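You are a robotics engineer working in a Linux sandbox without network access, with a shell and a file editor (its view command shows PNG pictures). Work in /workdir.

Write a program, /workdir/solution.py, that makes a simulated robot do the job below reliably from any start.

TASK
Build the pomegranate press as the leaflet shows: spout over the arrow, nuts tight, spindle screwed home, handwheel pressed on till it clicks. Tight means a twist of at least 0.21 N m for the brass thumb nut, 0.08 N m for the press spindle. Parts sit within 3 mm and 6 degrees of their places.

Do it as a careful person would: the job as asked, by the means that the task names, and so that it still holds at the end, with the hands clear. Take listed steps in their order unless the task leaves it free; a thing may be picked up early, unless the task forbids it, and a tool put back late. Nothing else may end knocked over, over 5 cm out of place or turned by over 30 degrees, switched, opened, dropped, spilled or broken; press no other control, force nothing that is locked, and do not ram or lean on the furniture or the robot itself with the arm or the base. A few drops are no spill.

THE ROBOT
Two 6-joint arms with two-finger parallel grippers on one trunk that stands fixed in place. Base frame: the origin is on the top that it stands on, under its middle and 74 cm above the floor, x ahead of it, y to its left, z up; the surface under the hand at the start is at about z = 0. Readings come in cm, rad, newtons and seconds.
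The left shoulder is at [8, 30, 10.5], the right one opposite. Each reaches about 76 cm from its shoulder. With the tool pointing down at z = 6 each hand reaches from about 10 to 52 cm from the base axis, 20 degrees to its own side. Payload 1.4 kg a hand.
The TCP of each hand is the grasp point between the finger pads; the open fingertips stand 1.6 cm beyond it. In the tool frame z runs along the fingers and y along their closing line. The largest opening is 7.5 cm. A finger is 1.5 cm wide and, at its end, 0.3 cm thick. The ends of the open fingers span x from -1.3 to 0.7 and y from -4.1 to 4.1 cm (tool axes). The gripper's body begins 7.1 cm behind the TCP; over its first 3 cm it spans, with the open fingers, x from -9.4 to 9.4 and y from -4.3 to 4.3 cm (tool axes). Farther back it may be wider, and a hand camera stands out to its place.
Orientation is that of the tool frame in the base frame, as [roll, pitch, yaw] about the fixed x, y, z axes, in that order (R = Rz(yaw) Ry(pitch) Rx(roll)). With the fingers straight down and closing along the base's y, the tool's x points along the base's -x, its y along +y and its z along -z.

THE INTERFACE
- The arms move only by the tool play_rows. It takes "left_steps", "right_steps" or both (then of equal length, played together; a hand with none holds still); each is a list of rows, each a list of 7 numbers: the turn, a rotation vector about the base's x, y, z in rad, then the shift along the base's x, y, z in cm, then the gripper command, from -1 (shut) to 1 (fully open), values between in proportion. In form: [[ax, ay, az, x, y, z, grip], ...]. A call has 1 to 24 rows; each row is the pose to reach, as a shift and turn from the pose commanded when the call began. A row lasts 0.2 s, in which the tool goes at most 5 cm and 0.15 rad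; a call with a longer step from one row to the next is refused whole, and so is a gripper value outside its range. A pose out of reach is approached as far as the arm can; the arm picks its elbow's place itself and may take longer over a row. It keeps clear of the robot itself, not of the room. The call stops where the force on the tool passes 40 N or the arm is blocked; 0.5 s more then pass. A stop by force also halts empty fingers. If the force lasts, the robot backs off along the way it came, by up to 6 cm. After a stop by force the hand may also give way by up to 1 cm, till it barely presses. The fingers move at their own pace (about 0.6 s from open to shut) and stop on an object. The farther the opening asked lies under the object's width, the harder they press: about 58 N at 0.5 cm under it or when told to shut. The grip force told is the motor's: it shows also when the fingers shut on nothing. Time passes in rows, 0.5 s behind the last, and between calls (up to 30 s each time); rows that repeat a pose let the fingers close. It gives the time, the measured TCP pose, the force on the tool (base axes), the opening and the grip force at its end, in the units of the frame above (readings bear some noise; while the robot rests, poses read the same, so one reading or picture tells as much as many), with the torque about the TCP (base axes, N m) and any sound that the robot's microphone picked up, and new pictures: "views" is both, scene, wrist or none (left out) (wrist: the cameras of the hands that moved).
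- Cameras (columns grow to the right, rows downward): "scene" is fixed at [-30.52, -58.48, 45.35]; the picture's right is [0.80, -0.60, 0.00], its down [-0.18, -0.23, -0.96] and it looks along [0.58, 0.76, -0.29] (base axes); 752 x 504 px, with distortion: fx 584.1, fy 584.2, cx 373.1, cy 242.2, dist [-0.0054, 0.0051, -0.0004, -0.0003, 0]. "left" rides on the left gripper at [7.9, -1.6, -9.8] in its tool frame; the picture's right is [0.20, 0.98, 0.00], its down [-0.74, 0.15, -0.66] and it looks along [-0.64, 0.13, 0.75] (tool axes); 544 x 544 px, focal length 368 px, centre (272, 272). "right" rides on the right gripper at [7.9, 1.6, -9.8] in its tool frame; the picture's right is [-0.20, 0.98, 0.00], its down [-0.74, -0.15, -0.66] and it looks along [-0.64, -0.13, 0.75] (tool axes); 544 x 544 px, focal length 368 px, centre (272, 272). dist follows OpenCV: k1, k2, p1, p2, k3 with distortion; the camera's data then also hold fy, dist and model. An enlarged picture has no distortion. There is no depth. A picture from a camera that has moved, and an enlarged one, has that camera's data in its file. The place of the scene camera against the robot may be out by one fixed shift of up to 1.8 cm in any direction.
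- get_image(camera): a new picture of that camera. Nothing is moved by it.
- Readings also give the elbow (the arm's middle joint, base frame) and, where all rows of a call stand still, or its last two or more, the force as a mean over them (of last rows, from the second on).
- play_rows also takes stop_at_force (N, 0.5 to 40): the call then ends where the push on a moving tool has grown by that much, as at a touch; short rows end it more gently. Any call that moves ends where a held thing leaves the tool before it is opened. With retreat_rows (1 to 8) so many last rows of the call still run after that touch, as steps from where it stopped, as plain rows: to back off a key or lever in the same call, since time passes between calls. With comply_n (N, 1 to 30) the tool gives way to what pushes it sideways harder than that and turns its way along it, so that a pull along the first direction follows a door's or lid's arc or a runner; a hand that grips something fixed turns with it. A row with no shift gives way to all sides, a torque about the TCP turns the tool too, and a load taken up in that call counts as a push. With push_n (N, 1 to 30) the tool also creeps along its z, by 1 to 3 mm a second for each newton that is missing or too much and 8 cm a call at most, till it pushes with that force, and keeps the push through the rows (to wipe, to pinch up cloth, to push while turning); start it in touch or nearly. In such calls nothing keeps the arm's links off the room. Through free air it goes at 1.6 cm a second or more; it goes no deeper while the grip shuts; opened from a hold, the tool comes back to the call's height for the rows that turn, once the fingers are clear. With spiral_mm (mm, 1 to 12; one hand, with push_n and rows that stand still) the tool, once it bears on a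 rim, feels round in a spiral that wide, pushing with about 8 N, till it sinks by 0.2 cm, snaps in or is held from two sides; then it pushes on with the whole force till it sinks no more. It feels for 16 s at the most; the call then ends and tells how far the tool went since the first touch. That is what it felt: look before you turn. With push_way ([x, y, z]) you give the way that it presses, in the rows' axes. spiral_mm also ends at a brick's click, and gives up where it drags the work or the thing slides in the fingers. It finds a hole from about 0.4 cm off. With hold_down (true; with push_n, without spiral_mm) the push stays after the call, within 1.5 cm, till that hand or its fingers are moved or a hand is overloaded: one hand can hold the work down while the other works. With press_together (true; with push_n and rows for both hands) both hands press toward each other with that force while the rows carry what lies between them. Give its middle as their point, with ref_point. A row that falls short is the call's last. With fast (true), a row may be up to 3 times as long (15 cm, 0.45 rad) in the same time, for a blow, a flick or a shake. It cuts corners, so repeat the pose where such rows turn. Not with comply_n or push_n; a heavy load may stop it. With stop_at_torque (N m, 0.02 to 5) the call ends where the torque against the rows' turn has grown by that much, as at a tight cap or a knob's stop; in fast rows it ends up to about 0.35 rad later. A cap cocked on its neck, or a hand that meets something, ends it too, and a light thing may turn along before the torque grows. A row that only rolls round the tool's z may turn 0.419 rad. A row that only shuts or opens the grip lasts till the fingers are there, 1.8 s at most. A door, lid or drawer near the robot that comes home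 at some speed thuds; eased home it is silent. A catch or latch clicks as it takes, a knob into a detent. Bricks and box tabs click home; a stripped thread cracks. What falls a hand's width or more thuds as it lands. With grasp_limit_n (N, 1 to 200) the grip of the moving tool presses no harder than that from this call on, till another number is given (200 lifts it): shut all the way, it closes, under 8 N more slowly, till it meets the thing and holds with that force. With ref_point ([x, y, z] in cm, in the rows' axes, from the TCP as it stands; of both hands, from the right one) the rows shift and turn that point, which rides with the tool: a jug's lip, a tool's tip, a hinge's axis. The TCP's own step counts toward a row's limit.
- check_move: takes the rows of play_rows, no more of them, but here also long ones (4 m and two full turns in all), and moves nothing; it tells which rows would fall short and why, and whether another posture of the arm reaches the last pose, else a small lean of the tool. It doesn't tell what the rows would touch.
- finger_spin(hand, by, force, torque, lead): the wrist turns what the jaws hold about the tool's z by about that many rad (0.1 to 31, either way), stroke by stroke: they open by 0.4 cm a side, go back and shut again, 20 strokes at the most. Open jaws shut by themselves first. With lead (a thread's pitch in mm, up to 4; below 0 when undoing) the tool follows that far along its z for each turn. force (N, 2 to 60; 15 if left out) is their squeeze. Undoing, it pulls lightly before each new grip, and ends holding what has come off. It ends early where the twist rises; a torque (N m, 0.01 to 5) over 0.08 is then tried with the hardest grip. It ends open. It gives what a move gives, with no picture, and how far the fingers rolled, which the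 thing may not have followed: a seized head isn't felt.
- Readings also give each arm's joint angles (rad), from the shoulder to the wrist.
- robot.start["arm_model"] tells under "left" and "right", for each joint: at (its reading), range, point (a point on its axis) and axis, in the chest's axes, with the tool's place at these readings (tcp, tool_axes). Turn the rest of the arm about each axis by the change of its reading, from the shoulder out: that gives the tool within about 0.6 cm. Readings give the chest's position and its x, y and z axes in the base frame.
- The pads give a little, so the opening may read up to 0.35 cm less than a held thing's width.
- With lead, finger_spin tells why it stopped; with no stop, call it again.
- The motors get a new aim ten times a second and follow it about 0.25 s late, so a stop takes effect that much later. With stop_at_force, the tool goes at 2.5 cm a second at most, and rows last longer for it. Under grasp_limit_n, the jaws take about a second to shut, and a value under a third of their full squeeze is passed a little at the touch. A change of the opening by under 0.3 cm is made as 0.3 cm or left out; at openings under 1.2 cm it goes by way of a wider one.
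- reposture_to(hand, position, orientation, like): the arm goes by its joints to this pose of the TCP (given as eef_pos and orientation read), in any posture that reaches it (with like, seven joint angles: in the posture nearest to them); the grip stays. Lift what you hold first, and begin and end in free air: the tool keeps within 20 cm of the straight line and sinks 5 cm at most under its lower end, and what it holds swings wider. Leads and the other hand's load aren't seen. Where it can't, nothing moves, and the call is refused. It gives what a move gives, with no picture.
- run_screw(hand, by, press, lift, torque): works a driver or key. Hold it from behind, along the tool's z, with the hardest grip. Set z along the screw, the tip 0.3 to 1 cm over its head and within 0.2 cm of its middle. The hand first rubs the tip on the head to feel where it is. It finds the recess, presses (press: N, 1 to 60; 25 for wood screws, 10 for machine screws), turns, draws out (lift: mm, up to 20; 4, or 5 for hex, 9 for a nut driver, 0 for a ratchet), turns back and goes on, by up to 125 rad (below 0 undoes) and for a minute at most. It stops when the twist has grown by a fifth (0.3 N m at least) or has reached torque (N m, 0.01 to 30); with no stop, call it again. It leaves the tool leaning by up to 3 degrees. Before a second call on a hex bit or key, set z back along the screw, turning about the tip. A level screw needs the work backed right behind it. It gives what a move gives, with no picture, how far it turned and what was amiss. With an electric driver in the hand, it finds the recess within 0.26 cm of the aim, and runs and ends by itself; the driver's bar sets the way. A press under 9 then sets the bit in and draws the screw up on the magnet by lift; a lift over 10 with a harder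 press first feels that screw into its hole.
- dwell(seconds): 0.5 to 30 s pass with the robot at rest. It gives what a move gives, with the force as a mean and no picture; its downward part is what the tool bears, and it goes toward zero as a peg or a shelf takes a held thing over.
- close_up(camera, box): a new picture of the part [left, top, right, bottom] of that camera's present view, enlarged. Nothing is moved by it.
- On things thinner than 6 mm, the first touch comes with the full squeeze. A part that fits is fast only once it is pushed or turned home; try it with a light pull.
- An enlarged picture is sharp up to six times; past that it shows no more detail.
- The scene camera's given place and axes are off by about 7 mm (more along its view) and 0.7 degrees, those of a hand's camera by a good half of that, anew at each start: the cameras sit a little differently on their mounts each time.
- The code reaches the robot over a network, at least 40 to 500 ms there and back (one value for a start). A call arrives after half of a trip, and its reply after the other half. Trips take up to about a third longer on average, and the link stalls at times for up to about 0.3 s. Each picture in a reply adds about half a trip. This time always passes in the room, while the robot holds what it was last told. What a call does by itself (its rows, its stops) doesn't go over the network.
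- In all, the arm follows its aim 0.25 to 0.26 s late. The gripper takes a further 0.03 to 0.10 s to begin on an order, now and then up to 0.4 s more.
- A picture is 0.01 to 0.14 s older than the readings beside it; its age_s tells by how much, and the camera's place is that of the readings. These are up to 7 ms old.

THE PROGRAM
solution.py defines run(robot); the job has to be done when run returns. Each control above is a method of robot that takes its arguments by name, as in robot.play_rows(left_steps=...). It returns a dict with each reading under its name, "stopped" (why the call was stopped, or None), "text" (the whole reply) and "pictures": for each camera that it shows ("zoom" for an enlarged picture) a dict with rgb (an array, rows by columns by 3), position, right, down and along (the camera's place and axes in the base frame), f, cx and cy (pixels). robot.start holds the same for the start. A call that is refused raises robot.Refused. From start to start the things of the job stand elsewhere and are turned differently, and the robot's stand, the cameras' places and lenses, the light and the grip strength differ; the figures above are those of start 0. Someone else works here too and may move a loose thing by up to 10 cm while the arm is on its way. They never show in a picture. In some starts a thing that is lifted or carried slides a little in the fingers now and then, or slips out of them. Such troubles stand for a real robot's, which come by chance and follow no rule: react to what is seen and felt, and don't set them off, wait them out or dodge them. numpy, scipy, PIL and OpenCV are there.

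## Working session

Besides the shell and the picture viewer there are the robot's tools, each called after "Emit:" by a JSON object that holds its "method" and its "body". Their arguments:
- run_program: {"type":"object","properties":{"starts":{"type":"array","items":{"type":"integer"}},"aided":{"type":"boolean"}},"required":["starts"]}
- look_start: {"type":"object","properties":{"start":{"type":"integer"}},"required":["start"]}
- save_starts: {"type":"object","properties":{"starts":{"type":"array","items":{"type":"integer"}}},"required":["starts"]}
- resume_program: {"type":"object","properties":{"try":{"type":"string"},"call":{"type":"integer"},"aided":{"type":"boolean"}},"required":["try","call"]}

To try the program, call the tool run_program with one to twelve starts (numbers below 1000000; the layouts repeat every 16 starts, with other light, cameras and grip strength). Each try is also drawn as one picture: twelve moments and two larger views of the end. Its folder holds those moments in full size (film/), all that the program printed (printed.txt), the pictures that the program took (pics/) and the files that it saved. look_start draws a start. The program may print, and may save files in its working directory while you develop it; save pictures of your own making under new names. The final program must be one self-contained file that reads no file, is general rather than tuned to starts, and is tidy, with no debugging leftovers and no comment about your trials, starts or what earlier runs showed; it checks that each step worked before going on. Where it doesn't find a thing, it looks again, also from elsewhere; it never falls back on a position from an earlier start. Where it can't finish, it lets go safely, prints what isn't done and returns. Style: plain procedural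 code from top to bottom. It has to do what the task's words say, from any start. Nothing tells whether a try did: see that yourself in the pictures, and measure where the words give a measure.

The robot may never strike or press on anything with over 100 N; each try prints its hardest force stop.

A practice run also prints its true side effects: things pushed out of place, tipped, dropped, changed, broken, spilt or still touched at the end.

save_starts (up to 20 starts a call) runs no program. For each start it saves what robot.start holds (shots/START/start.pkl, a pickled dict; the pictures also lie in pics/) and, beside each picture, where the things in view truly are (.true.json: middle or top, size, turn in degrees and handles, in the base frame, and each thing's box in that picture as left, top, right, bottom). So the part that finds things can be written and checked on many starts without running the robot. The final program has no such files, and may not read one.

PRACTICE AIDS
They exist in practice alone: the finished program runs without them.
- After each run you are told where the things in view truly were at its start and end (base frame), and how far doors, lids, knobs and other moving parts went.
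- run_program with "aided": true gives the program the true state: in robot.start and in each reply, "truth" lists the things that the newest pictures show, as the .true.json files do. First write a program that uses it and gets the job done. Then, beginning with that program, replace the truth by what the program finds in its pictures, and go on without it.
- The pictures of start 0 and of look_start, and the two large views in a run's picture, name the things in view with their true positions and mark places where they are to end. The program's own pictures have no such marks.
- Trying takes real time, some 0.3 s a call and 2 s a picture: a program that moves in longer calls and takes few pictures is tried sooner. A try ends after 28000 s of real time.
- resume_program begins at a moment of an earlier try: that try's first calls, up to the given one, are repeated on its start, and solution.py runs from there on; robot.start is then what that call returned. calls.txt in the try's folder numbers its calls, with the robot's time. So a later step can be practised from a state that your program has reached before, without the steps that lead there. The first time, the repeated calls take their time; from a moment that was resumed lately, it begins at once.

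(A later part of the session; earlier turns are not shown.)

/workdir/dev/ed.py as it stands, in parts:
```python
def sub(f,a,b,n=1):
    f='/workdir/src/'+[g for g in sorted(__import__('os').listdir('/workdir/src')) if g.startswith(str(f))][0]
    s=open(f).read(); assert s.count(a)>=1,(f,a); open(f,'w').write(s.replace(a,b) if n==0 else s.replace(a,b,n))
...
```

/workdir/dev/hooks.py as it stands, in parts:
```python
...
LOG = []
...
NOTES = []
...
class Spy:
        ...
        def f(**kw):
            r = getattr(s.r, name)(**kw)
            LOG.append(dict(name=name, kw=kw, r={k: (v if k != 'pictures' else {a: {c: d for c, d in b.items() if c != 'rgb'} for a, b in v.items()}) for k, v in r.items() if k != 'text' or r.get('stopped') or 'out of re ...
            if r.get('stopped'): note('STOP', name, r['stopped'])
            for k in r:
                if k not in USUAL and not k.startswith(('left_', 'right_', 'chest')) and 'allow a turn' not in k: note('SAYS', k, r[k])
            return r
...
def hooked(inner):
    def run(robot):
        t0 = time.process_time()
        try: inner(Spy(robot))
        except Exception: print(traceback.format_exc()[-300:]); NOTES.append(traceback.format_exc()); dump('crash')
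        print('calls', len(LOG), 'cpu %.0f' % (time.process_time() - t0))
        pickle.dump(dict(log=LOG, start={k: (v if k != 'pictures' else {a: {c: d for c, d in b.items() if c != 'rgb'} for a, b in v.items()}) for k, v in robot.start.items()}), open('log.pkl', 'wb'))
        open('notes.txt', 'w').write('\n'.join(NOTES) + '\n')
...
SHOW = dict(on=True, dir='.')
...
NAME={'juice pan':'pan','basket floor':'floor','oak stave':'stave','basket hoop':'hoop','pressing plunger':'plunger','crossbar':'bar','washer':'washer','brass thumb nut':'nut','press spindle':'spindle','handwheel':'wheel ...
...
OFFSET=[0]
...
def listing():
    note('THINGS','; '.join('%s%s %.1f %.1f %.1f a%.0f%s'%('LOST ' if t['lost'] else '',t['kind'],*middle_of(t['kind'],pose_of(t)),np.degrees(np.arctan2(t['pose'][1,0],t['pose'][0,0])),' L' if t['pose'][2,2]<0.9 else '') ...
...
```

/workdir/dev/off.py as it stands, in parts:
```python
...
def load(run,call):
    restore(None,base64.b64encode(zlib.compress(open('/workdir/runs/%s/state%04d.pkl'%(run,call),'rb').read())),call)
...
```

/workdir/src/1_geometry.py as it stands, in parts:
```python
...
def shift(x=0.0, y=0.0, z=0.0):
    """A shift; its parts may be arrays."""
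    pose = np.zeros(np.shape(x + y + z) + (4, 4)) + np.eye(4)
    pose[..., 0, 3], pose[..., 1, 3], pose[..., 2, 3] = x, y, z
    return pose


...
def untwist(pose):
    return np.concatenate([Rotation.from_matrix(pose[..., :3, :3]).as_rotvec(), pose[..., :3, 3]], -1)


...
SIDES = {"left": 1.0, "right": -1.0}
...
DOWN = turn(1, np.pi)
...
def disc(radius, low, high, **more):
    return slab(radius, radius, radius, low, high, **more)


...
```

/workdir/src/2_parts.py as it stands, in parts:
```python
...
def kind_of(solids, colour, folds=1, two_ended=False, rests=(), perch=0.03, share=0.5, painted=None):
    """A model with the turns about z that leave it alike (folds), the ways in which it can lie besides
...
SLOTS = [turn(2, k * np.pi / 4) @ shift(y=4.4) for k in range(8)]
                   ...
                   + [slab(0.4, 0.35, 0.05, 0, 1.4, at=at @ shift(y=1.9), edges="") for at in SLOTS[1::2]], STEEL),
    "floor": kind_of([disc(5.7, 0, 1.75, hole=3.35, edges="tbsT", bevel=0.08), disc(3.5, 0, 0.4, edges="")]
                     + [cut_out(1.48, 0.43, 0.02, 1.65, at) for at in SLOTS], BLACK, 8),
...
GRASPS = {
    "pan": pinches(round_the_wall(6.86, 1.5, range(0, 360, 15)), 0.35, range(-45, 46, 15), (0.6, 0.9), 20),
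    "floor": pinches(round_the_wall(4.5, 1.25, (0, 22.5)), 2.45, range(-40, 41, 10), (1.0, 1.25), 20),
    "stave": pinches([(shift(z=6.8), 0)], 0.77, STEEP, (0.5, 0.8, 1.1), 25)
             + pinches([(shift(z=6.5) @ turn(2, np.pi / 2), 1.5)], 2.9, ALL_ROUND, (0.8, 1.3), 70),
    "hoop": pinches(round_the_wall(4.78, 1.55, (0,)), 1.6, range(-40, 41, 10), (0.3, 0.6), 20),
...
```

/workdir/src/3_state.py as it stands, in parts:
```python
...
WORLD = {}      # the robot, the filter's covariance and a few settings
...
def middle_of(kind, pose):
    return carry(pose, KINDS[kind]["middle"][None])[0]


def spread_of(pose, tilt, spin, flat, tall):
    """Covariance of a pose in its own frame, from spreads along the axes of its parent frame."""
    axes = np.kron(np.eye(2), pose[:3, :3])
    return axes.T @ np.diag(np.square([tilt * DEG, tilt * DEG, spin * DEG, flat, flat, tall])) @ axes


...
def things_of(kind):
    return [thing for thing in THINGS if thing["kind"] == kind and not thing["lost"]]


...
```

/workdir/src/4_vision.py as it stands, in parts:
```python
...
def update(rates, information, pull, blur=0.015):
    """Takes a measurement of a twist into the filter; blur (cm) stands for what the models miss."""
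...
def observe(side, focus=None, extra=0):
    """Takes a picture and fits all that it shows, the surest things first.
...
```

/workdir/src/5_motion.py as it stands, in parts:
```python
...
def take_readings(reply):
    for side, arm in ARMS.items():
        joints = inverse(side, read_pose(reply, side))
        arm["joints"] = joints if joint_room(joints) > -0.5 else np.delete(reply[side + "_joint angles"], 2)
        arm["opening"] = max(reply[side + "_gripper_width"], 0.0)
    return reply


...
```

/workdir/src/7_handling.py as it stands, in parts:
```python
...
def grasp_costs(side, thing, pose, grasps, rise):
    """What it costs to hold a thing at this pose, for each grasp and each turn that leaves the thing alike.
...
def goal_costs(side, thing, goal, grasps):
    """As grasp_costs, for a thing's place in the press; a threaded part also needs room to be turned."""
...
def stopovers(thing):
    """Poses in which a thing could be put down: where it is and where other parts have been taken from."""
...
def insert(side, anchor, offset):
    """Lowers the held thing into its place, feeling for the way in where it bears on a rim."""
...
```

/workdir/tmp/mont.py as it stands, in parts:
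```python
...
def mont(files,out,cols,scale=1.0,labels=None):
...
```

```bash
cd /workdir; ls runs/016_start32 | head -30; ls start0/pics pics
```

```text
calls.txt
film
film.png
log.pkl
notes.txt
pics
printed.txt
solution.py
state0052.pkl
state0081.pkl
state0117.pkl
state0144.pkl
state0182.pkl
state0219.pkl
state0251.pkl
state0314.pkl
state0348.pkl
state0406.pkl
v0009.jpg
v0012.jpg
v0014.jpg
v0016.jpg
v0018.jpg
v0020.jpg
v0022.jpg
v0025.jpg
v0027.jpg
v0029.jpg
v0031.jpg
v0033.jpg
pics:

start0/pics:
000_left.json
000_left.png
000_right.json
000_right.png
000_scene.json
000_scene.png
```

View /workdir/start0/pics/000_scene.png

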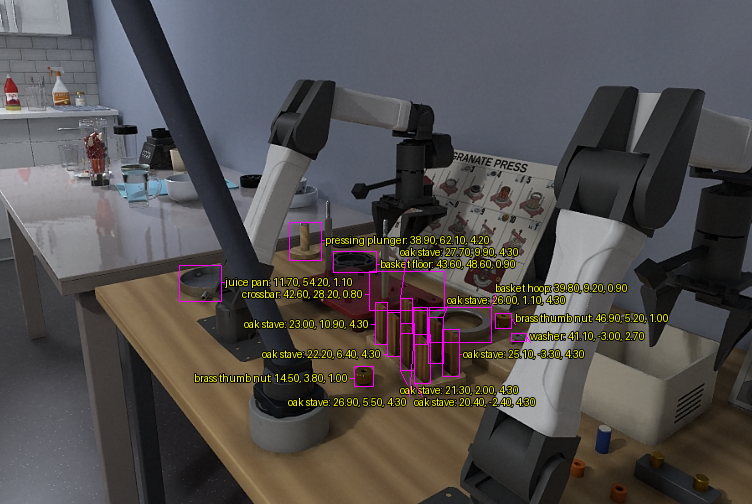

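```bash
cd /workdir && cat > tmp/s1.py <<'E'
exec(open('/workdir/dev/off.py').read())
for run,call in (('016_start32',406),('016_start34',121)):
    load(run,call); listing(); print(NOTES[-1])
    floor=things_of('floor')[0]
    staves=[t for t in things_of('stave') if not t['placed']]
    print([ (middle_of('stave',t['pose']).round(1), round(np.degrees(np.arctan2(t['pose'][1,0],t['pose'][0,0])))) for t in staves])
    G=GRASPS['stave']
    for slot in sorted(SLOTS,key=lambda s:-(floor['pose']@s)[0,3]):
        goal=floor['pose']@slot@shift(z=.5)
        if any(norm(t['pose'][:3,3]-goal[:3,3])<1 or norm(middle_of('stave',t['pose'])-middle_of('stave',goal))<1 for t in things_of('stave') if t['placed']): continue
        out=[]
        for side in SIDES:
            c=goal_costs(side,staves[0],goal,G).min(1)
            ok=np.flatnonzero(np.isfinite(c))
            out.append((side,len(ok),c.min().round(2),sorted({(G[i][1],int(round(np.degrees(untwist(G[i][0]@DOWN)[1])))) for i in ok if G[i][1]<1}), sum(G[i][1]>1 for i in ok)))
        print(goal[:3,3],round(np.degrees(np.arctan2(goal[1,0],goal[0,0]))),out)
    for t in staves:
        out=[]
        for side in SIDES:
            c=grasp_costs(side,t,t['pose'],G,9).min(1)
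            ok=np.flatnonzero(np.isfinite(c))
            out.append((side,len(ok),c.min().round(2),sorted({int(round(np.degrees(untwist(G[i][0]@DOWN)[1]))) for i in ok if G[i][1]<1}), sum(G[i][1]>1 for i in ok)))
        print('take',t['pose'][:3,3],out)
    print('stopovers',len(stopovers(staves[0])),WORLD['spots'])
E
python tmp/s1.py
```

```text
406: THINGS base 29.6 28.6 9.9 a-89; rack 24.0 4.5 0.9 a79; bar 42.1 29.1 0.8 a91; pan 28.5 28.8 4.9 a-93; floor 29.6 28.8 5.1 a-49; hoop 39.7 9.9 1.1 a0; block 40.7 -4.2 1.4 a1; plunger 37.9 63.0 4.2 a0; wheel 50.5 65.5 1.1 a0; nut 46.9 6.1 0.7 a0; nut 14.6 4.0 0.9 a0; spindle 58.5 -1.4 1.1 a-36 L pics 0
[(array([22.9, 11.3,  4.2]), 80)]
[25.22 29.1   4.97] 86 [('left', 0, np.float64(inf), [], 0), ('right', 0, np.float64(inf), [], 0)]
take [22.85 11.32  0.5 ] [('left', 34, np.float64(0.69), [-30, -20, -10, 0, 20], 22), ('right', 15, np.float64(0.93), [-60, -50, -40, -30, -20], 0)]
stopovers 24 [array([10.77, 54.74,  1.15]), array([42.97, 49.35,  0.61])]
121: THINGS base 30.5 7.5 9.9 a-91; rack 19.0 -19.5 1.0 a94; bar 47.2 9.5 0.8 a92; pan 29.4 7.7 5.0 a-91; floor 30.5 7.8 5.2 a-137; hoop 38.4 -13.5 1.1 a0; block 43.7 -27.0 1.3 a6; plunger 44.9 41.6 4.2 a0; wheel 59.5 39.3 1.1 a0; nut 47.9 -18.3 0.7 a0; nut 44.0 -2.4 0.7 a0; spindle 21.7 -32.8 1.2 a78 L pics 0
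[(array([ 21.9, -26.1,   4.3]), 94), (array([ 17.1, -26.4,   4.3]), 94), (array([ 21.6, -21.6,   4.3]), 94), (array([ 16.8, -21.9,   4.3]), 94), (array([ 21.3, -17.1,   4.3]), 94), (array([ 16.5, -17.4,   4.3]), 94), (array([ 21. , -12.6,   4.3]), 94), (array([ 16.2, -12.9,   4.3]), 94)]
[34.85  7.64  5.04] -92 [('left', 18, np.float64(1.29), [(0.77, -50), (0.77, -40), (0.77, -30)], 10), ('right', 21, np.float64(1.31), [(0.77, -60), (0.77, -50), (0.77, -40)], 13)]
[33.67 10.79  5.05] -47 [('left', 6, np.float64(0.84), [(0.77, -30), (0.77, -20)], 0), ('right', 8, np.float64(2.22), [], 8)]
[33.45  4.58  5.04] -137 [('left', 12, np.float64(2.06), [], 12), ('right', 3, np.float64(1.17), [(0.77, -30)], 0)]
[30.61 12.19  5.06] -2 [('left', 22, np.float64(1.0), [(0.77, -70), (0.77, -60), (0.77, -50), (0.77, -40), (0.77, -30), (0.77, -20)], 4), ('right', 9, np.float64(1.74), [(0.77, -70), (0.77, -60), (0.77, 40)], 0)]
[30.29  3.4   5.05] 178 [('left', 15, np.float64(1.01), [(0.77, -70), (0.77, -60), (0.77, -50), (0.77, -40), (0.77, -30)], 0), ('right', 24, np.float64(1.19), [(0.77, -70), (0.77, -60), (0.77, -50), (0.77, -40), (0.77, -30), (0.77, 20), (0.77, 30), (0.77, 40)], 4)]
[27.45 11.02  5.08] 43 [('left', 14, np.float64(1.99), [], 14), ('right', 17, np.float64(1.09), [(0.77, -70), (0.77, -60), (0.77, -50), (0.77, -40), (0.77, -30)], 2)]
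[27.23  4.8   5.07] 133 [('left', 18, np.float64(0.85), [(0.77, -70), (0.77, -60), (0.77, -50), (0.77, -40), (0.77, -30), (0.77, -20)], 0), ('right', 16, np.float64(2.1), [], 16)]
[26.05  7.96  5.08] 88 [('left', 28, np.float64(0.97), [(0.77, -50), (0.77, -40), (0.77, -30), (0.77, -20)], 18), ('right', 19, np.float64(1.02), [(0.77, -60), (0.77, -50), (0.77, -40), (0.77, -30)], 7)]
take [ 21.87 -26.07   0.51] [('left', 0, np.float64(inf), [], 0), ('right', 4, np.float64(2.16), [], 4)]
take [ 17.08 -26.39   0.51] [('left', 0, np.float64(inf), [], 0), ('right', 0, np.float64(inf), [], 0)]
take [ 21.58 -21.58   0.51] [('left', 9, np.float64(1.76), [-70, -60, -50, -40], 0), ('right', 24, np.float64(0.9), [-30, -20, -10, 10, 20], 13)]
take [ 16.79 -21.9    0.51] [('left', 2, np.float64(3.44), [-70], 0), ('right', 9, np.float64(1.32), [-20], 8)]
take [ 21.29 -17.09   0.51] [('left', 15, np.float64(1.07), [-70, -60, -50, -40, -30], 0), ('right', 46, np.float64(0.67), [-60, -50, -40, -30, -20, -10, 0, 10, 20, 30, 40], 17)]
take [ 16.5  -17.41   0.51] [('left', 11, np.float64(1.67), [-70, -60, -50, -40], 0), ('right', 28, np.float64(0.7), [-50, -40, -30, -20, -10, 20, 30], 11)]
take [ 20.99 -12.6    0.51] [('left', 18, np.float64(0.97), [-70, -60, -50, -40, -30, -20], 0), ('right', 40, np.float64(0.61), [-40, -30, -20, -10, 0, 20, 30], 19)]
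take [ 16.17 -12.89   0.51] [('left', 17, np.float64(0.96), [-70, -60, -50, -40, -30, -20], 0), ('right', 41, np.float64(0.6), [-40, -30, -20, -10, 0, 30], 24)]
stopovers 24 [array([27.04, 32.98,  0.97]), array([45.09, 28.22,  0.72])]
```

```bash
cd /workdir && ls runs/016_start32/film runs/016_start32/v0*.jpg | tail -22; tail -30 runs/016_start32/notes.txt | cut -c1-220
```

```text
runs/016_start32/v0381.jpg
runs/016_start32/v0383.jpg
runs/016_start32/v0386.jpg
runs/016_start32/v0389.jpg
runs/016_start32/v0393.jpg
runs/016_start32/v0397.jpg
runs/016_start32/v0400.jpg
runs/016_start32/v0406.jpg

runs/016_start32/film:
00_0s.png
01_29s.png
02_72s.png
03_101s.png
04_142s.png
05_188s.png
06_221s.png
07_274s.png
08_345s.png
09_435s.png
10_543s.png
11_653s.png
400: line up [ 0.16  0.49 -0.85] [-0.04 -0.01  0.01] T[26.7, 25.3, 10.4] y129.0 t2
401: sink 0.10 [-0.   -0.04 -0.15] [ 0.02 -0.01 -0.09] T[26.7, 25.3, 9.2] y130.0 t1
402: sink 0.30 [ 0.   -0.15  0.02] [ 0.05  0.01 -0.13] T[26.7, 25.3, 8.6] y130.0 t1
403: sink 0 [ 0.12 -0.14  0.06] [0.02 0.03 0.02] T[26.7, 25.3, 8.6] y130.0 t1
406: fits base:0.93/105/1.2 rack:0.83/91/1.8 block:0.97/59/1.0 pan:0.97/67/1.6 floor:0.85/81/0.7 hoop:0.87/77/0.6 stave:0.82/52/1.1 stave:0.91/40/0.5 stave:0.93/45/0.6 stave:0.95/55/0.8 stave:0.97/30/2.1 stave:0.85/75/0.
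406: RESULT stave [-0.3  -0.6  -0.05] [-0.02 -0.02 -0.05] T[26.7, 25.4, 8.6] y131.0 t0 T[30.0, 28.2, 5.3] y176.0 t0
406: DUMP state0406.pkl stave
406: TROUBLE no grasp takes the stave to its place
406: TROUBLE no grasp takes the stave to its place
Traceback (most recent call last):
  File "solution.py", line 1674, in run
    try: inner(Spy(robot))
         ~~~~~^^^^^^^^^^^^
  File "solution.py", line 1724, in run
    for stave, slot in zip([t for t in THINGS if t['kind']=='stave'], slots): persist(set_in, stave, floor, slot @ shift(z=0.5))
                                                                              ~~~~~~~^^^^^^^^^^^^^^^^^^^^^^^^^^^^^^^^^^^^^^^^^^^
  File "solution.py", line 1642, in persist
    step(thing, anchor, offset)
    ~~~~^^^^^^^^^^^^^^^^^^^^^^^
  File "solution.py", line 1626, in set_in
    side, offset = bring(thing, anchor, offset)
                   ~~~~~^^^^^^^^^^^^^^^^^^^^^^^
  File "solution.py", line 1605, in bring
    side, grasp, alike, stop = plan(thing, anchor["pose"] @ offset)
                               ~~~~^^^^^^^^^^^^^^^^^^^^^^^^^^^^^^^^
  File "solution.py", line 1347, in plan
    raise Trouble("no grasp takes the " + thing["kind"] + " to its place")
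<run_path>.Trouble: no grasp takes the stave to its place

406: DUMP state0406.pkl crash
```

```bash
cd /workdir && for r in 016_start32 016_start34; do grep -E "plan|sink|feel|RESULT|TROUBLE|SAYS|STOP|in hand|line up|THINGS" runs/$r/notes.txt | awk -F: '$1<125' | cut -c1-330; done; ls runs/016_start34/v0*.jpg | tail -22 | tr '\n' ' '; cat dev/truth.py; cat shots/2/pics/*scene*.true.json | head -c 1500
```

```text
52: THINGS base 29.7 28.5 9.9 a-89; rack 24.2 4.0 1.0 a80; bar 42.4 29.0 0.8 a91; pan 10.8 54.7 1.2 a-33; floor 43.0 49.5 0.7 a-7; hoop 39.8 9.7 1.1 a0; block 40.8 -4.4 1.4 a1; plunger 38.0 63.0 4.1 a0; wheel 50.6 65.3 1.1 a0; nut 47.0 5.9 0.7 a0; nut 14.6 3.9 0.7 a0; spindle 58.6 -1.6 1.1 a-36 L pics 23
52: plan pan 0 1.15 0.49 grasp [ 0.   -0.    1.31 -6.67  1.61  2.1 ] False
64: in hand [ 0.   -0.02 -0.01 -0.4   0.02  0.02] 0.34
70: line up [-0.12  0.09 -0.66] [0.08 0.02 0.02] T[28.8, 28.0, 16.0] y-92.0 t1
75: line up [-0.46 -0.27 -0.  ] [-0.01 -0.02  0.02] T[28.8, 28.1, 6.1] y-91.0 t1
76: sink 0.10 [-0.14  0.13  0.13] [-0.02  0.09  0.15] T[28.8, 28.1, 5.2] y-91.0 t1
77: sink 0.30 [-0.03  0.05  0.02] [-0.05  0.11  0.14] T[28.8, 28.1, 5.2] y-91.0 t1
78: sink 0 [-0.07 -0.12 -0.09] [0.03 0.02 0.09] T[28.8, 28.1, 5.2] y-91.0 t1
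81: RESULT pan [-0.05  0.13 -0.4 ] [-0.1   0.01  0.13] T[28.8, 28.1, 5.1] y-91.0 t0 
81: plan floor 0 1.74 0.70 grasp [ 0.03 -0.17  0.39 -1.93  4.07  2.23] False
98: in hand [ 0.01 -0.   -0.01 -0.15  0.03 -0.07] 2.39
103: line up [-0.34  0.51 -0.1 ] [-0.06 -0.13 -0.18] T[29.9, 28.0, 13.6] y177.0 t1
107: line up [-0.22  0.45  2.  ] [ 0.02 -0.19  0.04] T[29.9, 28.0, 7.4] y177.0 t0
111: line up [0.07 0.33 0.7 ] [-0.04  0.03 -0.07] T[30.0, 28.2, 7.3] y175.0 t1
112: sink 0.10 [0.13 0.12 0.38] [-0.03 -0.14 -0.13] T[29.9, 28.1, 6.2] y175.0 t1
113: sink 0.30 [0.19 0.02 0.38] [-0.06 -0.06  0.13] T[29.9, 28.1, 5.4] y175.0 t1
114: sink 0 [ 0.08 -0.04  0.13] [-0.09 -0.05  0.12] T[29.9, 28.1, 5.4] y174.0 t0
117: RESULT floor [ 0.03  0.02 -0.94] [-0.02  0.08  0.1 ] T[30.1, 28.2, 5.3] y174.0 t0 T[28.8, 28.1, 5.1] y-91.0 t0
117: plan stave 0 4.14 0.69 grasp [ 0.55 -0.55  1.5  -0.   -0.6   7.04] False
    for stave, slot in zip([t for t in THINGS if t['kind']=='stave'], slots): persist(set_in, stave, floor, slot @ shift(z=0.5))
    side, grasp, alike, stop = plan(thing, anchor["pose"] @ offset)
  File "solution.py", line 1347, in plan
47: THINGS base 30.4 7.6 9.9 a-91; rack 19.0 -19.5 1.0 a94; bar 47.2 9.6 0.8 a92; pan 27.1 33.1 1.1 a-60; floor 45.1 28.4 0.7 a30; hoop 38.3 -13.6 1.1 a0; block 43.6 -27.0 1.4 a6; plunger 44.9 41.7 4.2 a0; wheel 59.5 39.3 1.1 a0; nut 47.8 -18.2 0.7 a0; nut 44.0 -2.3 0.7 a0; spindle 21.7 -32.8 1.2 a79 L pics 20
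47: plan pan 0 1.26 0.47 grasp [-0.   -0.   -0.26 -1.94 -6.58  2.1 ] False
60: in hand [ 0.   -0.    0.04 -0.05  0.01 -0.06] 0.32
66: line up [-0.02  0.22 -0.09] [-0.05 -0.11 -0.07] T[28.6, 8.1, 7.2] y-90.0 t0
68: line up [-0.02  0.2  -0.03] [-0.04 -0.15  0.09] T[28.6, 8.1, 6.0] y-90.0 t0
71: line up [-0.25  0.28 -0.13] [ 0.02 -0.1  -0.11] T[28.7, 8.0, 5.8] y-90.0 t0
76: line up [-0.25  0.28 -0.16] [-0.01 -0.07 -0.11] T[28.7, 8.0, 5.8] y-90.0 t0
77: sink 0.10 [-0.03 -0.02  0.16] [-0.02  0.02  0.29] T[28.8, 8.1, 5.1] y-90.0 t0
78: sink 0.30 [ 0.16 -0.19 -0.07] [ 0.03 -0.02  0.31] T[28.8, 8.1, 5.1] y-90.0 t0
80: feel 0.25 [ 0.5  -0.45  0.33] [0.11 0.13 0.38] T[28.9, 8.0, 5.2] y-90.0 t1
81: sink 0.50 [ 0.5  -0.45  0.22] [0.1  0.14 0.36] T[28.9, 8.0, 5.2] y-90.0 t1
82: sink 0 [-0.11 -0.3   0.44] [-0.07  0.04  0.17] T[28.8, 8.1, 5.4] y-90.0 t0
85: RESULT pan [-0.4  -0.22  0.13] [-0.1   0.03  0.15] T[28.8, 8.1, 5.1] y-90.0 t0 
85: plan floor 0 1.77 0.65 grasp [ 0.03 -0.17  0.39 -1.93  4.07  2.23] False
97: in hand [ 0.01 -0.   -0.01 -0.27  0.04  0.02] 2.24
103: line up [-0.14 -0.2  -0.23] [ 0.15  0.03 -0.01] T[29.9, 7.9, 10.7] y147.0 t0
108: line up [-0.13  0.27 -0.  ] [-0.02 -0.11 -0.06] T[30.0, 8.1, 7.3] y147.0 t0
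110: line up [-0.05  0.38 -0.1 ] [-0.06 -0.08 -0.05] T[30.0, 8.1, 7.3] y147.0 t0
115: line up [ 0.04 -0.01 -0.14] [-0.03  0.02  0.04] T[30.1, 8.1, 7.4] y147.0 t1
116: sink 0.10 [-0.03 -0.08  0.03] [ 0.07 -0.05  0.04] T[29.9, 8.1, 6.4] y148.0 t1
117: sink 0.30 [-0.03 -0.08  0.03] [ 0.05 -0.07  0.14] T[29.9, 8.2, 5.4] y148.0 t1
118: sink 0 [ 0.07 -0.04  0.05] [ 0.   -0.07  0.01] T[29.9, 8.2, 5.4] y148.0 t0
121: RESULT floor [-0.06 -0.03 -1.3 ] [-0.03 -0.12  0.06] T[30.0, 8.2, 5.3] y148.0 t0 T[28.8, 8.1, 5.1] y-90.0 t0
121: TROUBLE no grasp takes the stave to its place
121: TROUBLE no grasp takes the stave to its place
    for stave, slot in zip([t for t in THINGS if t['kind']=='stave'], slots): persist(set_in, stave, floor, slot @ shift(z=0.5))
    side, grasp, alike, stop = plan(thing, anchor["pose"] @ offset)
  File "solution.py", line 1347, in plan
runs/016_start34/v0045.jpg runs/016_start34/v0047.jpg runs/016_start34/v0051.jpg runs/016_start34/v0053.jpg runs/016_start34/v0057.jpg runs/016_start34/v0060.jpg runs/016_start34/v0064.jpg runs/016_start34/v0066.jpg runs/016_start34/v0068.jpg runs/016_start34/v0071.jpg runs/016_start34/v0076.jpg runs/016_start34/v0085.jpg runs/016_start34/v0088.jpg runs/016_start34/v0091.jpg runs/016_start34/v0094.jpg runs/016_start34/v0097.jpg runs/016_start34/v0100.jpg runs/016_start34/v0103.jpg runs/016_start34/v0108.jpg runs/016_start34/v0110.jpg runs/016_start34/v0115.jpg runs/016_start34/v0121.jpg import pickle,glob,json,numpy as np
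NAME={'juice pan':'pan','basket floor':'floor','oak stave':'stave','basket hoop':'hoop','pressing plunger':'plunger','crossbar':'bar','washer':'washer','brass thumb nut':'nut','press spindle':'spindle','handwheel':'wheel','parts board':'block','stave block':'rack','press base':'base'}
def layout_truth():
    L={k:[] for k in range(16)}
    def add(k,t):
        n=NAME.get(t['name'],t['name']); p=np.array([v for a,v in t.items() if a.startswith(('middle','top','centre'))][0])
        if not any(m==n and np.linalg.norm(p-q)<1.5 for m,q,_ in L[k]): L[k].append((n,p,t))
    for run in sorted(glob.glob('/workdir/runs/0(08|10)_*'.replace('(08|10)','[01][08]'))):
        k=int(run.split('start')[1])%16; d=pickle.load(open(run+'/log.pkl','rb'))
        for r in [d['start']]+[e['r'] for e in d['log']]:
            for t in r.get('truth') or []: add(k,t)
    for k in range(16):
        for f in glob.glob(f'/workdir/shots/{k}/pics/*.true.json'):
            j=json.load(open(f))
            for t in (j if isinstance(j,list) else j.get('things',[])): add(k,t)
    return L
if __name__=='__main__':
    L=layout_truth(); pickle.dump(L,open('/workdir/dev/layouts.pkl','wb')); print(L[0][0][2])
    for k in L: print(k,'; '.join('%s %s'%(n,p.tolist()) for n,p,t in L[k] if n in('nut','spindle','wheel','block','base') or n not in NAME.values()))
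{"time_s": 0.0, "things": [{"name": "juice pan", "centre": [26.1, 33.3, 1.1], "size": [14.0, 16.4, 2.2], "yaw": -59.0, "tilt": 0, "foot_top_z": [0.0, 2.2], "box": [216, 292, 293, 346]}, {"name": "basket floor", "centre": [44.3, 29.0, 0.9], "size": [11.4, 11.4, 1.8], "yaw": -93.0, "tilt": 0, "foot_top_z": [0.0, 1.8], "box": [190, 220, 235, 277]}, {"name": "oak stave", "centre": [16.1, -12.5, 4.3], "size": [2.9, 0.8, 7.5], "yaw": -86.0, "tilt": 0, "foot_top_z": [0.5, 8.0], "box": [449, 188, 466, 209]}, {"name": "oak stave", "centre": [16.5, -17.0, 4.3], "size": [2.9, 0.8, 7.5], "yaw": -86.0, "tilt": 0, "foot_top_z": [0.5, 8.0], "box": [465, 171, 482, 194]}, {"name": "oak stave", "centre": [16.8, -21.5, 4.3], "size": [2.9, 0.8, 7.5], "yaw": -86.0, "tilt": 0, "foot_top_z": [0.5, 8.0], "box": [480, 153, 496, 177]}, {"name": "oak stave", "centre": [17.2, -26.0, 4.3], "size": [2.9, 0.8, 7.5], "yaw": -86.0, "tilt": 0, "foot_top_z": [0.5, 8.0], "box": [495, 137, 511, 161]}, {"name": "oak stave", "centre": [20.9, -12.2, 4.3], "size": [2.9, 0.8, 7.5], "yaw": -86.0, "tilt": 0, "foot_top_z": [0.5, 8.0], "box": [431, 172, 447, 194]}, {"name": "oak stave", "centre": [21.3, -16.6, 4.3], "size": [2.9, 0.8, 7.5], "yaw": -86.0, "tilt": 0, "foot_top_z": [0.5, 8.0], "box": [446, 154, 462, 178]}, {"name": "oak stave", "centre": [21.6, -21.1, 4.3], "size": [2.9, 0.8, 7.5], "yaw": -86.0, "tilt": 0, "foot_top_z": [0.5, 8.0], "box": [461, 137, 477, 162]}, {"name": "oak stave", "centre": [22.0, -25.6, 
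```

```bash
cd /workdir && cat tmp/mont.py; R=runs/016_start34; python tmp/mont.py tmp/m.jpg 2 1 $R/v0121.jpg $R/v0091.jpg runs/016_start32/v0117.jpg $R/v0088.jpg
```

```text
import sys
from PIL import Image, ImageDraw
def mont(files,out,cols,scale=1.0,labels=None):
    ims=[Image.open(f).convert('RGB') if isinstance(f,str) else Image.fromarray(f) for f in files]
    ims=[im.resize((int(im.width*scale),int(im.height*scale)),Image.LANCZOS) for im in ims]
    w=max(i.width for i in ims);h=max(i.height for i in ims)
    rows=(len(ims)+cols-1)//cols
    M=Image.new('RGB',(w*cols,h*rows))
    for k,im in enumerate(ims):
        d=ImageDraw.Draw(im); d.text((4,4),labels[k] if labels else (files[k][-40:] if isinstance(files[k],str) else str(k)),fill=(255,255,0))
        M.paste(im,(k%cols*w,k//cols*h))
    M.save(out)
if __name__=='__main__':
    mont(sys.argv[4:],sys.argv[1],int(sys.argv[2]),float(sys.argv[3]))
```

View /workdir/tmp/m.jpg

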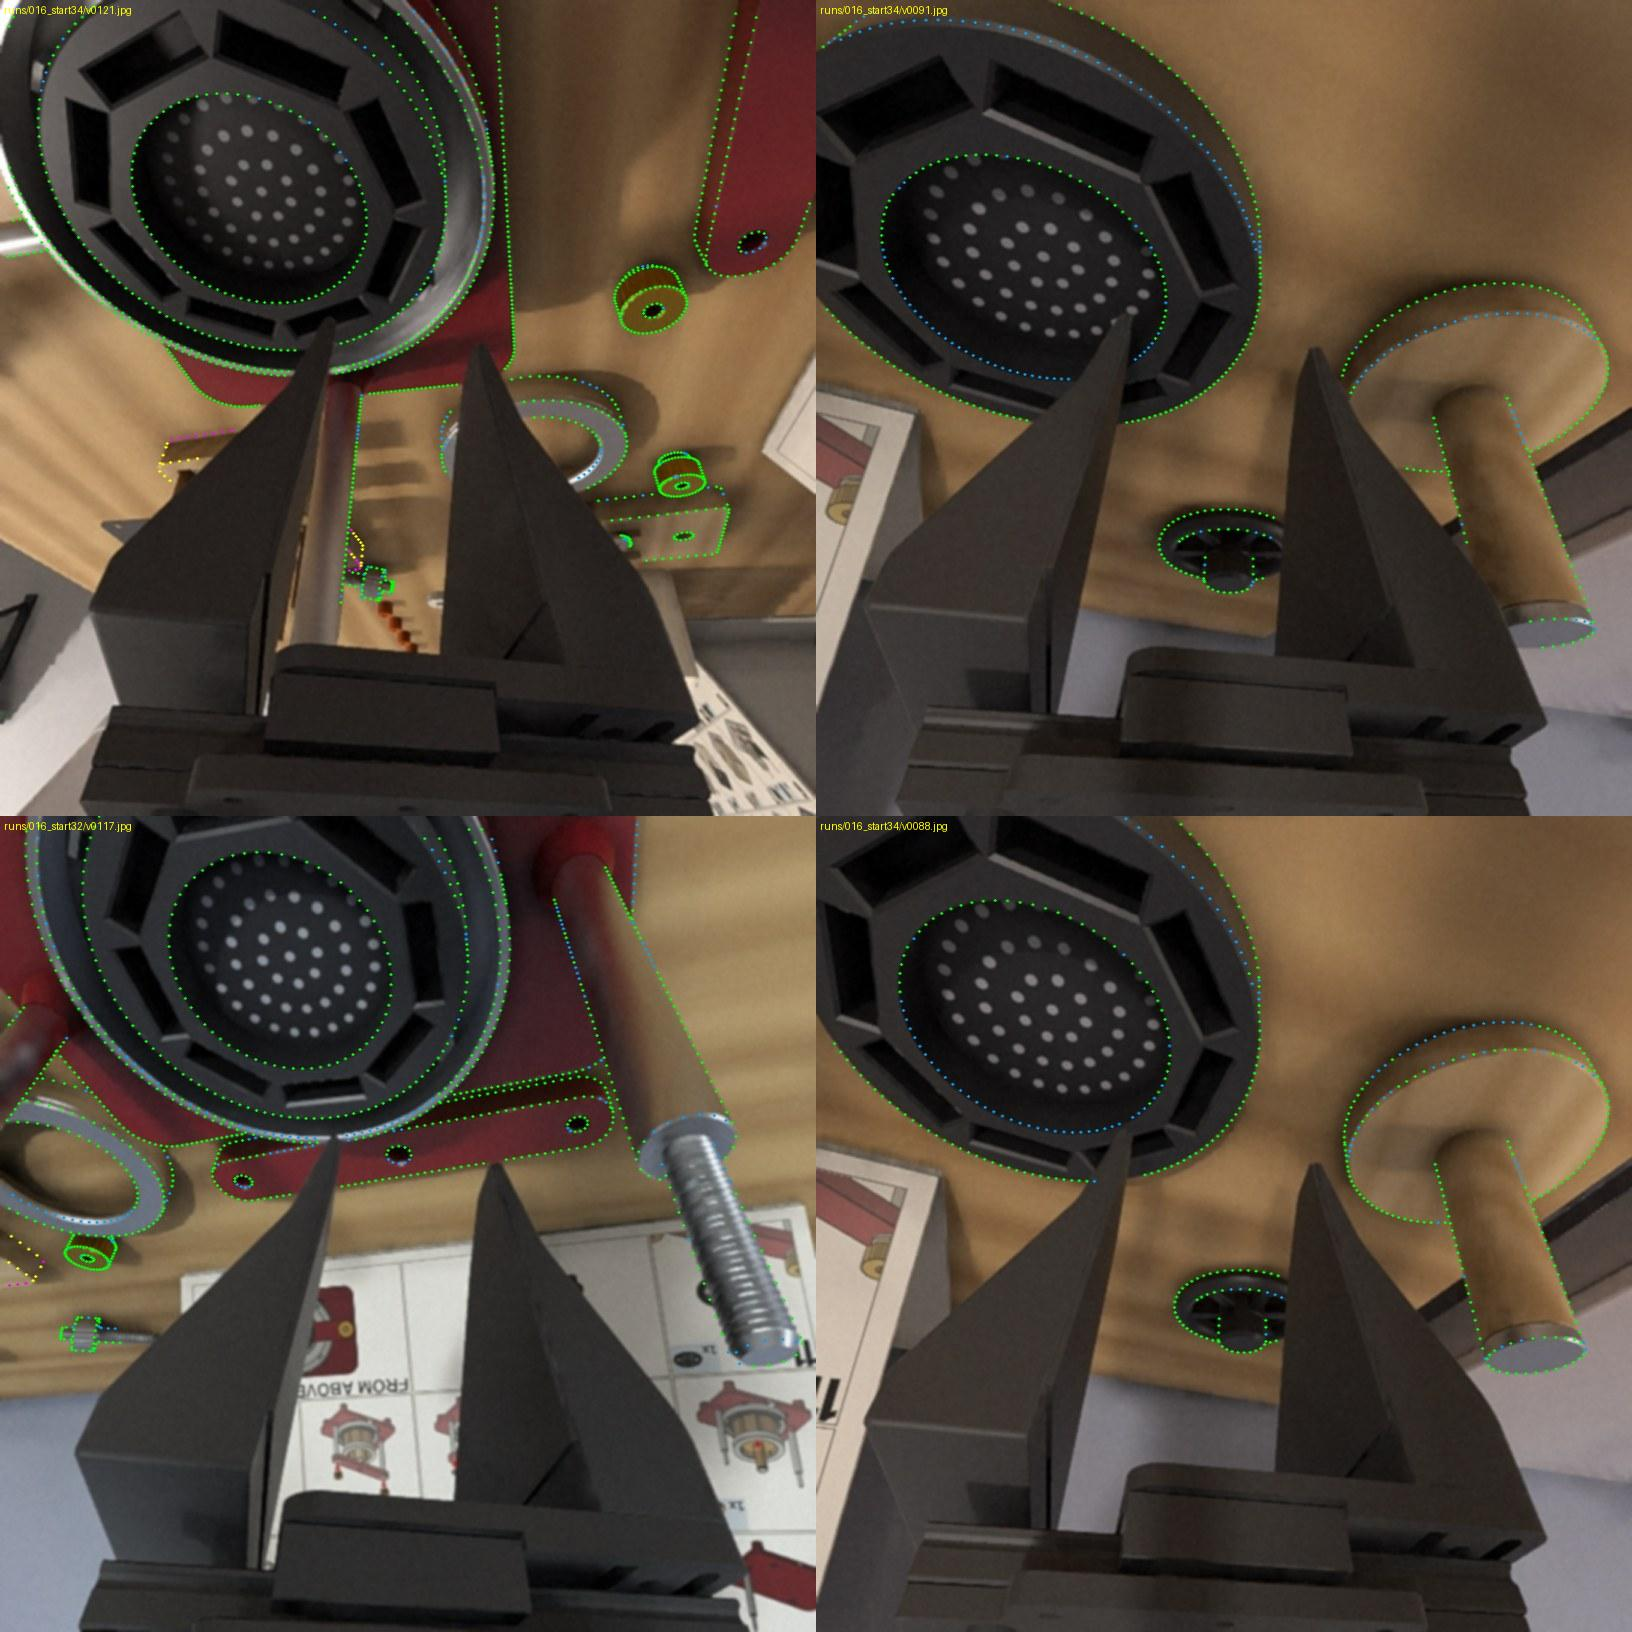

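```bash
cd /workdir && cat dev/replay.py dev/ed.py; ls runs/016_start34/pics | head; grep -n "get_image" runs/016_start34/calls.txt | tail -3
```

```text
"""offline access to the pictures of a run"""
import pickle,glob,sys,os,time,numpy as np
from PIL import Image
sys.path.insert(0,'/workdir/tmp'); from mont import mont
exec(''.join(open(f).read() for f in sorted(glob.glob('/workdir/src/[0-9]*.py')))+open('/workdir/dev/hooks.py').read())
np.set_printoptions(precision=2,suppress=True,linewidth=200)
class Tape:
    Refused=RuntimeError
    def __init__(s,run):
        d=pickle.load(open(f'/workdir/runs/{run}/log.pkl','rb')); s.start=d['start']; s.log=d['log']; s.run=run
        files=[f for f in sorted(glob.glob(f'/workdir/runs/{run}/pics/*.png')) if '/000_' not in f]
        s.shots=[i for i,e in enumerate(s.log) if e['r'].get('pictures')]; s.files=dict(zip(s.shots,files))
    def seek(s,i):
        s.i=i; LOG[:]=[0]*(i+1)
        for e in s.log[:i][::-1]:
            if 'left_eef_pos' in e['r']: take_readings(e['r']); break
        return s.log[i]['kw']['camera']
    def get_image(s,camera):
        r=s.log[s.i]['r']; k=list(r['pictures'])[0]
        return dict(pictures={camera:dict(r['pictures'][k],rgb=np.array(Image.open(s.files[s.i]).convert('RGB')))})
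view_bank=lambda side: None
def sub(f,a,b,n=1):
    f='/workdir/src/'+[g for g in sorted(__import__('os').listdir('/workdir/src')) if g.startswith(str(f))][0]
    s=open(f).read(); assert s.count(a)>=1,(f,a); open(f,'w').write(s.replace(a,b) if n==0 else s.replace(a,b,n))
def between(f,a,b,new):
    f='/workdir/src/'+[g for g in sorted(__import__('os').listdir('/workdir/src')) if g.startswith(str(f))][0]
    s=open(f).read(); i=s.index(a); j=s.index(b,i) if b else len(s); open(f,'w').write(s[:i]+new+s[j:])
000_left.json
000_left.png
000_right.json
000_right.png
000_scene.json
000_scene.png
001_left.json
001_left.png
004_right.json
004_right.png
110:110 239.7 s get_image
115:115 244.3 s get_image
121:121 255.2 s get_image
```

```bash
cd /workdir && cat >> dev/off.py <<'E'
def shot_at(run,call):
    """lets the next get_image return the picture of that call of a run; gives its camera"""
    from PIL import Image
    d=pickle.load(open(f'/workdir/runs/{run}/log.pkl','rb')); log=d['log']; off=d.get('offset',0)
    files=[f for f in sorted(glob.glob(f'/workdir/runs/{run}/pics/*.png')) if not os.path.basename(f).startswith('000_')]
    shots=[i for i,e in enumerate(log) if e['r'].get('pictures')]; files=dict(zip(shots[::-1],files[::-1]))
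    i=call-1-off; r=log[i]['r']; k=list(r['pictures'])[0]
    for e in log[:i][::-1]:
        if 'left_eef_pos' in e['r']: take_readings(e['r']); break
    class R:
        def get_image(s,camera): return dict(pictures={camera:dict(r['pictures'][k],rgb=np.array(Image.open(files[i]).convert('RGB')))})
    WORLD['robot']=R(); OFFSET[0]=call; LOG[:]=[]; SHOW['dir']='/workdir/tmp'
    return k
E
sed -i 's/pickle.dump(dict(log=LOG, /pickle.dump(dict(log=LOG, offset=OFFSET[0], /' dev/hooks.py
python - <<'E'
exec(open('/workdir/dev/ed.py').read())
sub(2,'''"floor": kind_of([disc(5.7, 0, 1.75, hole=3.35, edges="tbsT", bevel=0.08), disc(3.5, 0, 0.4, edges="")]''',
'''"floor": kind_of([disc(5.7, 0, 1.65, hole=3.35, edges=""), disc(3.5, 0, 0.4, edges=""),
                      disc(5.7, 0, 1.75, hole=3.35, edges="tbsT", bevel=0.08, solid=False)]''')
E
cat > tmp/s2.py <<'E'
exec(open('/workdir/dev/off.py').read())
for run,call in (('016_start32',117),('016_start34',121)):
    load(run,call); side=shot_at(run,call)
    floor=things_of('floor')[0]
    print(np.degrees(np.arctan2(floor['pose'][1,0],floor['pose'][0,0])))
    for k in range(2):
        observe(side,floor,spread_of(floor['pose'],0,15,0,0)); print(NOTES[-1])
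        print(np.degrees(np.arctan2(floor['pose'][1,0],floor['pose'][0,0])))
E
python tmp/s2.py;  python tmp/mont.py tmp/m.jpg 2 1 tmp/v0117.jpg tmp/v0121.jpg
```

```text
-48.26467796211128
117: fits base:0.82/225/1.7 bar:0.91/137/0.4 block:0.89/11/0.8 pan:0.81/158/0.4 hoop:0.78/76/1.1 spind:0.80/39/0.5 nut:0.91/63/0.4 floor:0.97/281/0.3
-49.62180072219196
117: fits base:0.83/225/1.5 bar:0.90/137/0.4 block:0.91/11/0.6 pan:0.83/158/0.2 hoop:0.78/76/1.0 spind:0.82/38/0.4 nut:0.92/63/0.4 floor:0.98/280/0.1
-49.61253599753731
-137.0579354099089
121: fits base:0.97/162/1.8 bar:0.94/71/0.6 !rack:0.58/30/0.3 block:0.91/48/0.5 pan:0.93/200/1.6 hoop:0.77/67/0.4 spind:0.84/40/0.6 nut:0.95/89/0.2 nut:0.96/81/0.4 washe:0.92/13/0.4 floor:0.71/371/0.6
-128.7862265560252
121: fits base:0.97/162/1.7 bar:0.94/71/0.5 !rack:0.58/30/0.3 block:0.91/48/0.5 pan:0.94/200/1.3 hoop:0.77/67/0.3 spind:0.84/40/0.5 nut:0.94/89/0.2 nut:0.96/81/0.4 washe:0.95/13/0.3 floor:0.94/371/1.0
-123.32473213622153
```

View /workdir/tmp/m.jpg

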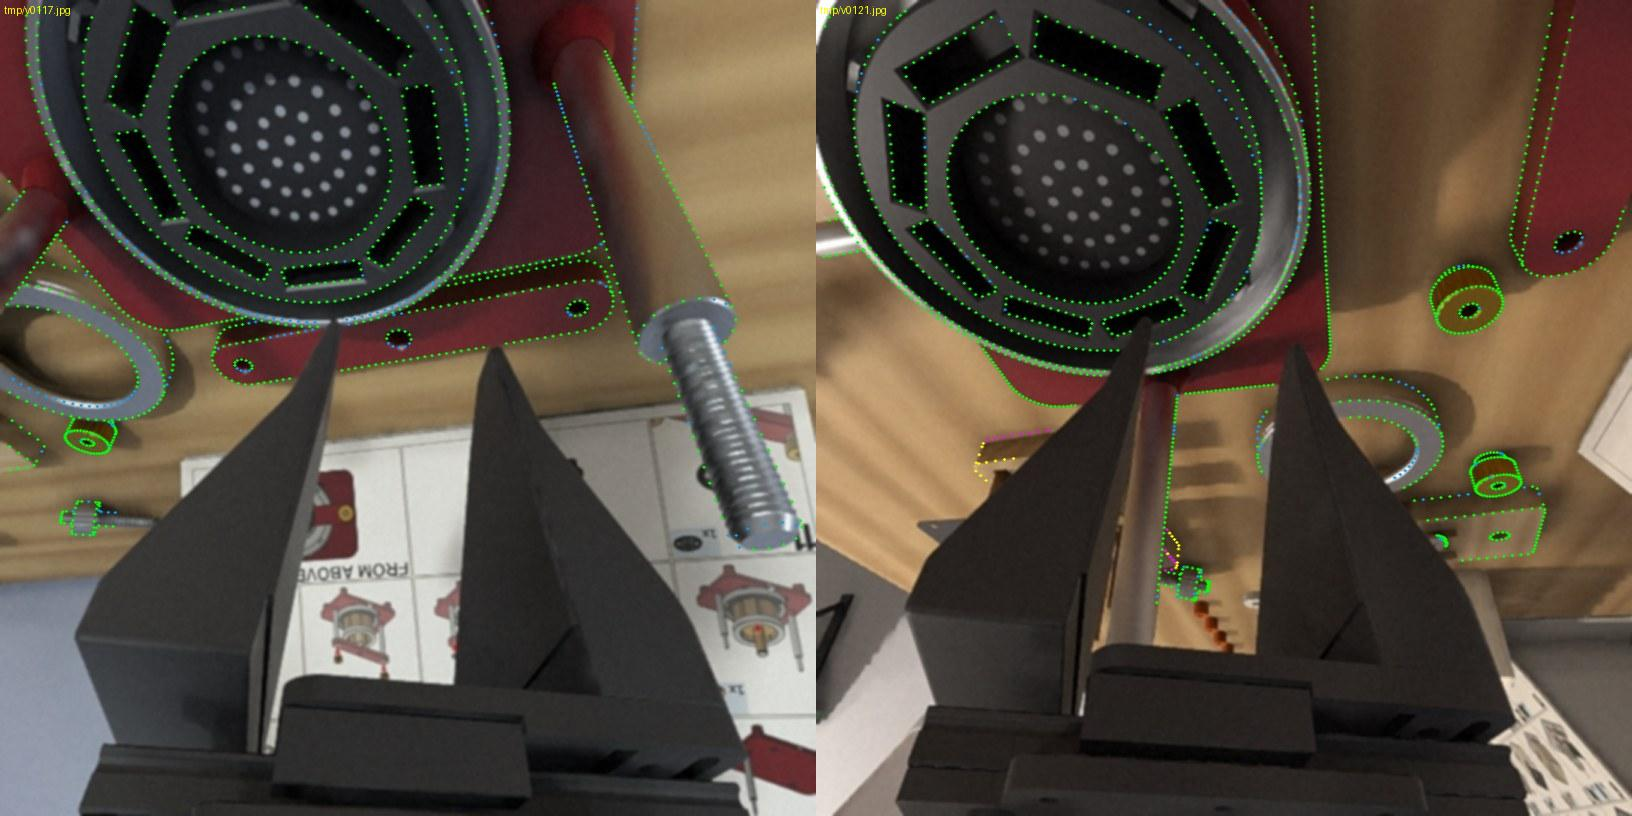

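```bash
cd /workdir && cat > tmp/s3.py <<'E'
import pickle,numpy as np,sys
sys.path.insert(0,'dev'); from truth import NAME
L=pickle.load(open('dev/layouts.pkl','rb'))
B={k:(30,28) for k in range(16)}; B.update({2:(30,8),9:(30,8),10:(30,8),8:(24.6,53.5)})
names={}
for k in L:
    for n,p,t in L[k]:
        if n not in('stave','washer'): names.setdefault(n,[]).append((k,round(-(p[1]-B[k][1])),round(p[0]-B[k][0])))
for n,v in names.items(): print(n,' '.join('%d:(%d,%d)'%a for a in v))
E
python tmp/s3.py
```

```text
pan 0:(-26,-18) 1:(-18,-18) 2:(-25,-4) 3:(-24,-2) 4:(-22,-9) 5:(-21,-3) 6:(-22,-10) 7:(-23,-16) 8:(-10,-20) 9:(-25,-7) 10:(-21,-6) 11:(-20,-13) 12:(-26,-12) 13:(-24,-17) 14:(-23,-10) 15:(-23,-19)
floor 0:(-21,14) 1:(-20,15) 2:(-21,14) 3:(-20,15) 4:(-20,14) 5:(-20,14) 6:(-21,13) 7:(-22,11) 8:(-19,14) 9:(-21,13) 10:(-20,13) 11:(-22,15) 12:(-20,8) 13:(-20,11) 14:(-21,15) 15:(-19,9)
hoop 0:(19,10) 1:(20,14) 2:(21,8) 3:(20,4) 4:(18,9) 5:(22,12) 6:(20,13) 7:(20,9) 8:(19,9) 9:(21,8) 10:(20,14) 11:(19,7) 12:(20,9) 13:(20,13) 14:(22,9) 15:(20,10)
plunger 0:(-34,9) 1:(-30,2) 2:(-34,14) 3:(-34,16) 4:(-33,9) 5:(-34,12) 6:(-34,5) 7:(-34,8) 8:(-34,13) 9:(-35,7) 10:(-38,12) 11:(-34,11) 12:(-34,7) 13:(-35,13) 14:(-35,7) 15:(-32,1)
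bar 0:(0,13) 1:(-2,14) 2:(-2,17) 3:(0,17) 4:(0,12) 5:(1,12) 6:(0,13) 7:(-2,14) 8:(0,15) 9:(-1,14) 10:(-1,14) 11:(-1,15) 12:(1,13) 13:(0,12) 14:(-2,15) 15:(0,14)
nut 0:(24,-16) 0:(23,17) 1:(41,-4) 1:(12,-13) 2:(25,18) 3:(40,1) 4:(27,29) 5:(5,16) 5:(39,-12) 6:(22,12) 6:(16,15) 7:(33,-12) 7:(39,22) 8:(-1,11) 8:(41,10) 9:(3,10) 9:(13,13) 10:(22,-17) 10:(31,-14) 11:(19,18) 12:(22,-14) 13:(32,13) 14:(26,22) 14:(10,14) 15:(13,17) 15:(25,-16)
spindle 1:(28,26) 5:(35,-3) 8:(34,28)
wheel 1:(-33,27) 8:(-33,30)
```

```bash
cd /workdir && python - <<'E'
import sys; sys.path.insert(0,'tmp'); from mont import mont
import glob
mont([f'runs/016_start32/v00{k}.jpg' for k in ('12','16','20','25')]+[f'runs/016_start34/'+f.split('/')[-1] for f in sorted(glob.glob('runs/016_start34/v00*.jpg'))[2:10:2]],'tmp/m.jpg',4,0.5)
E
```

```text
(no output)
```

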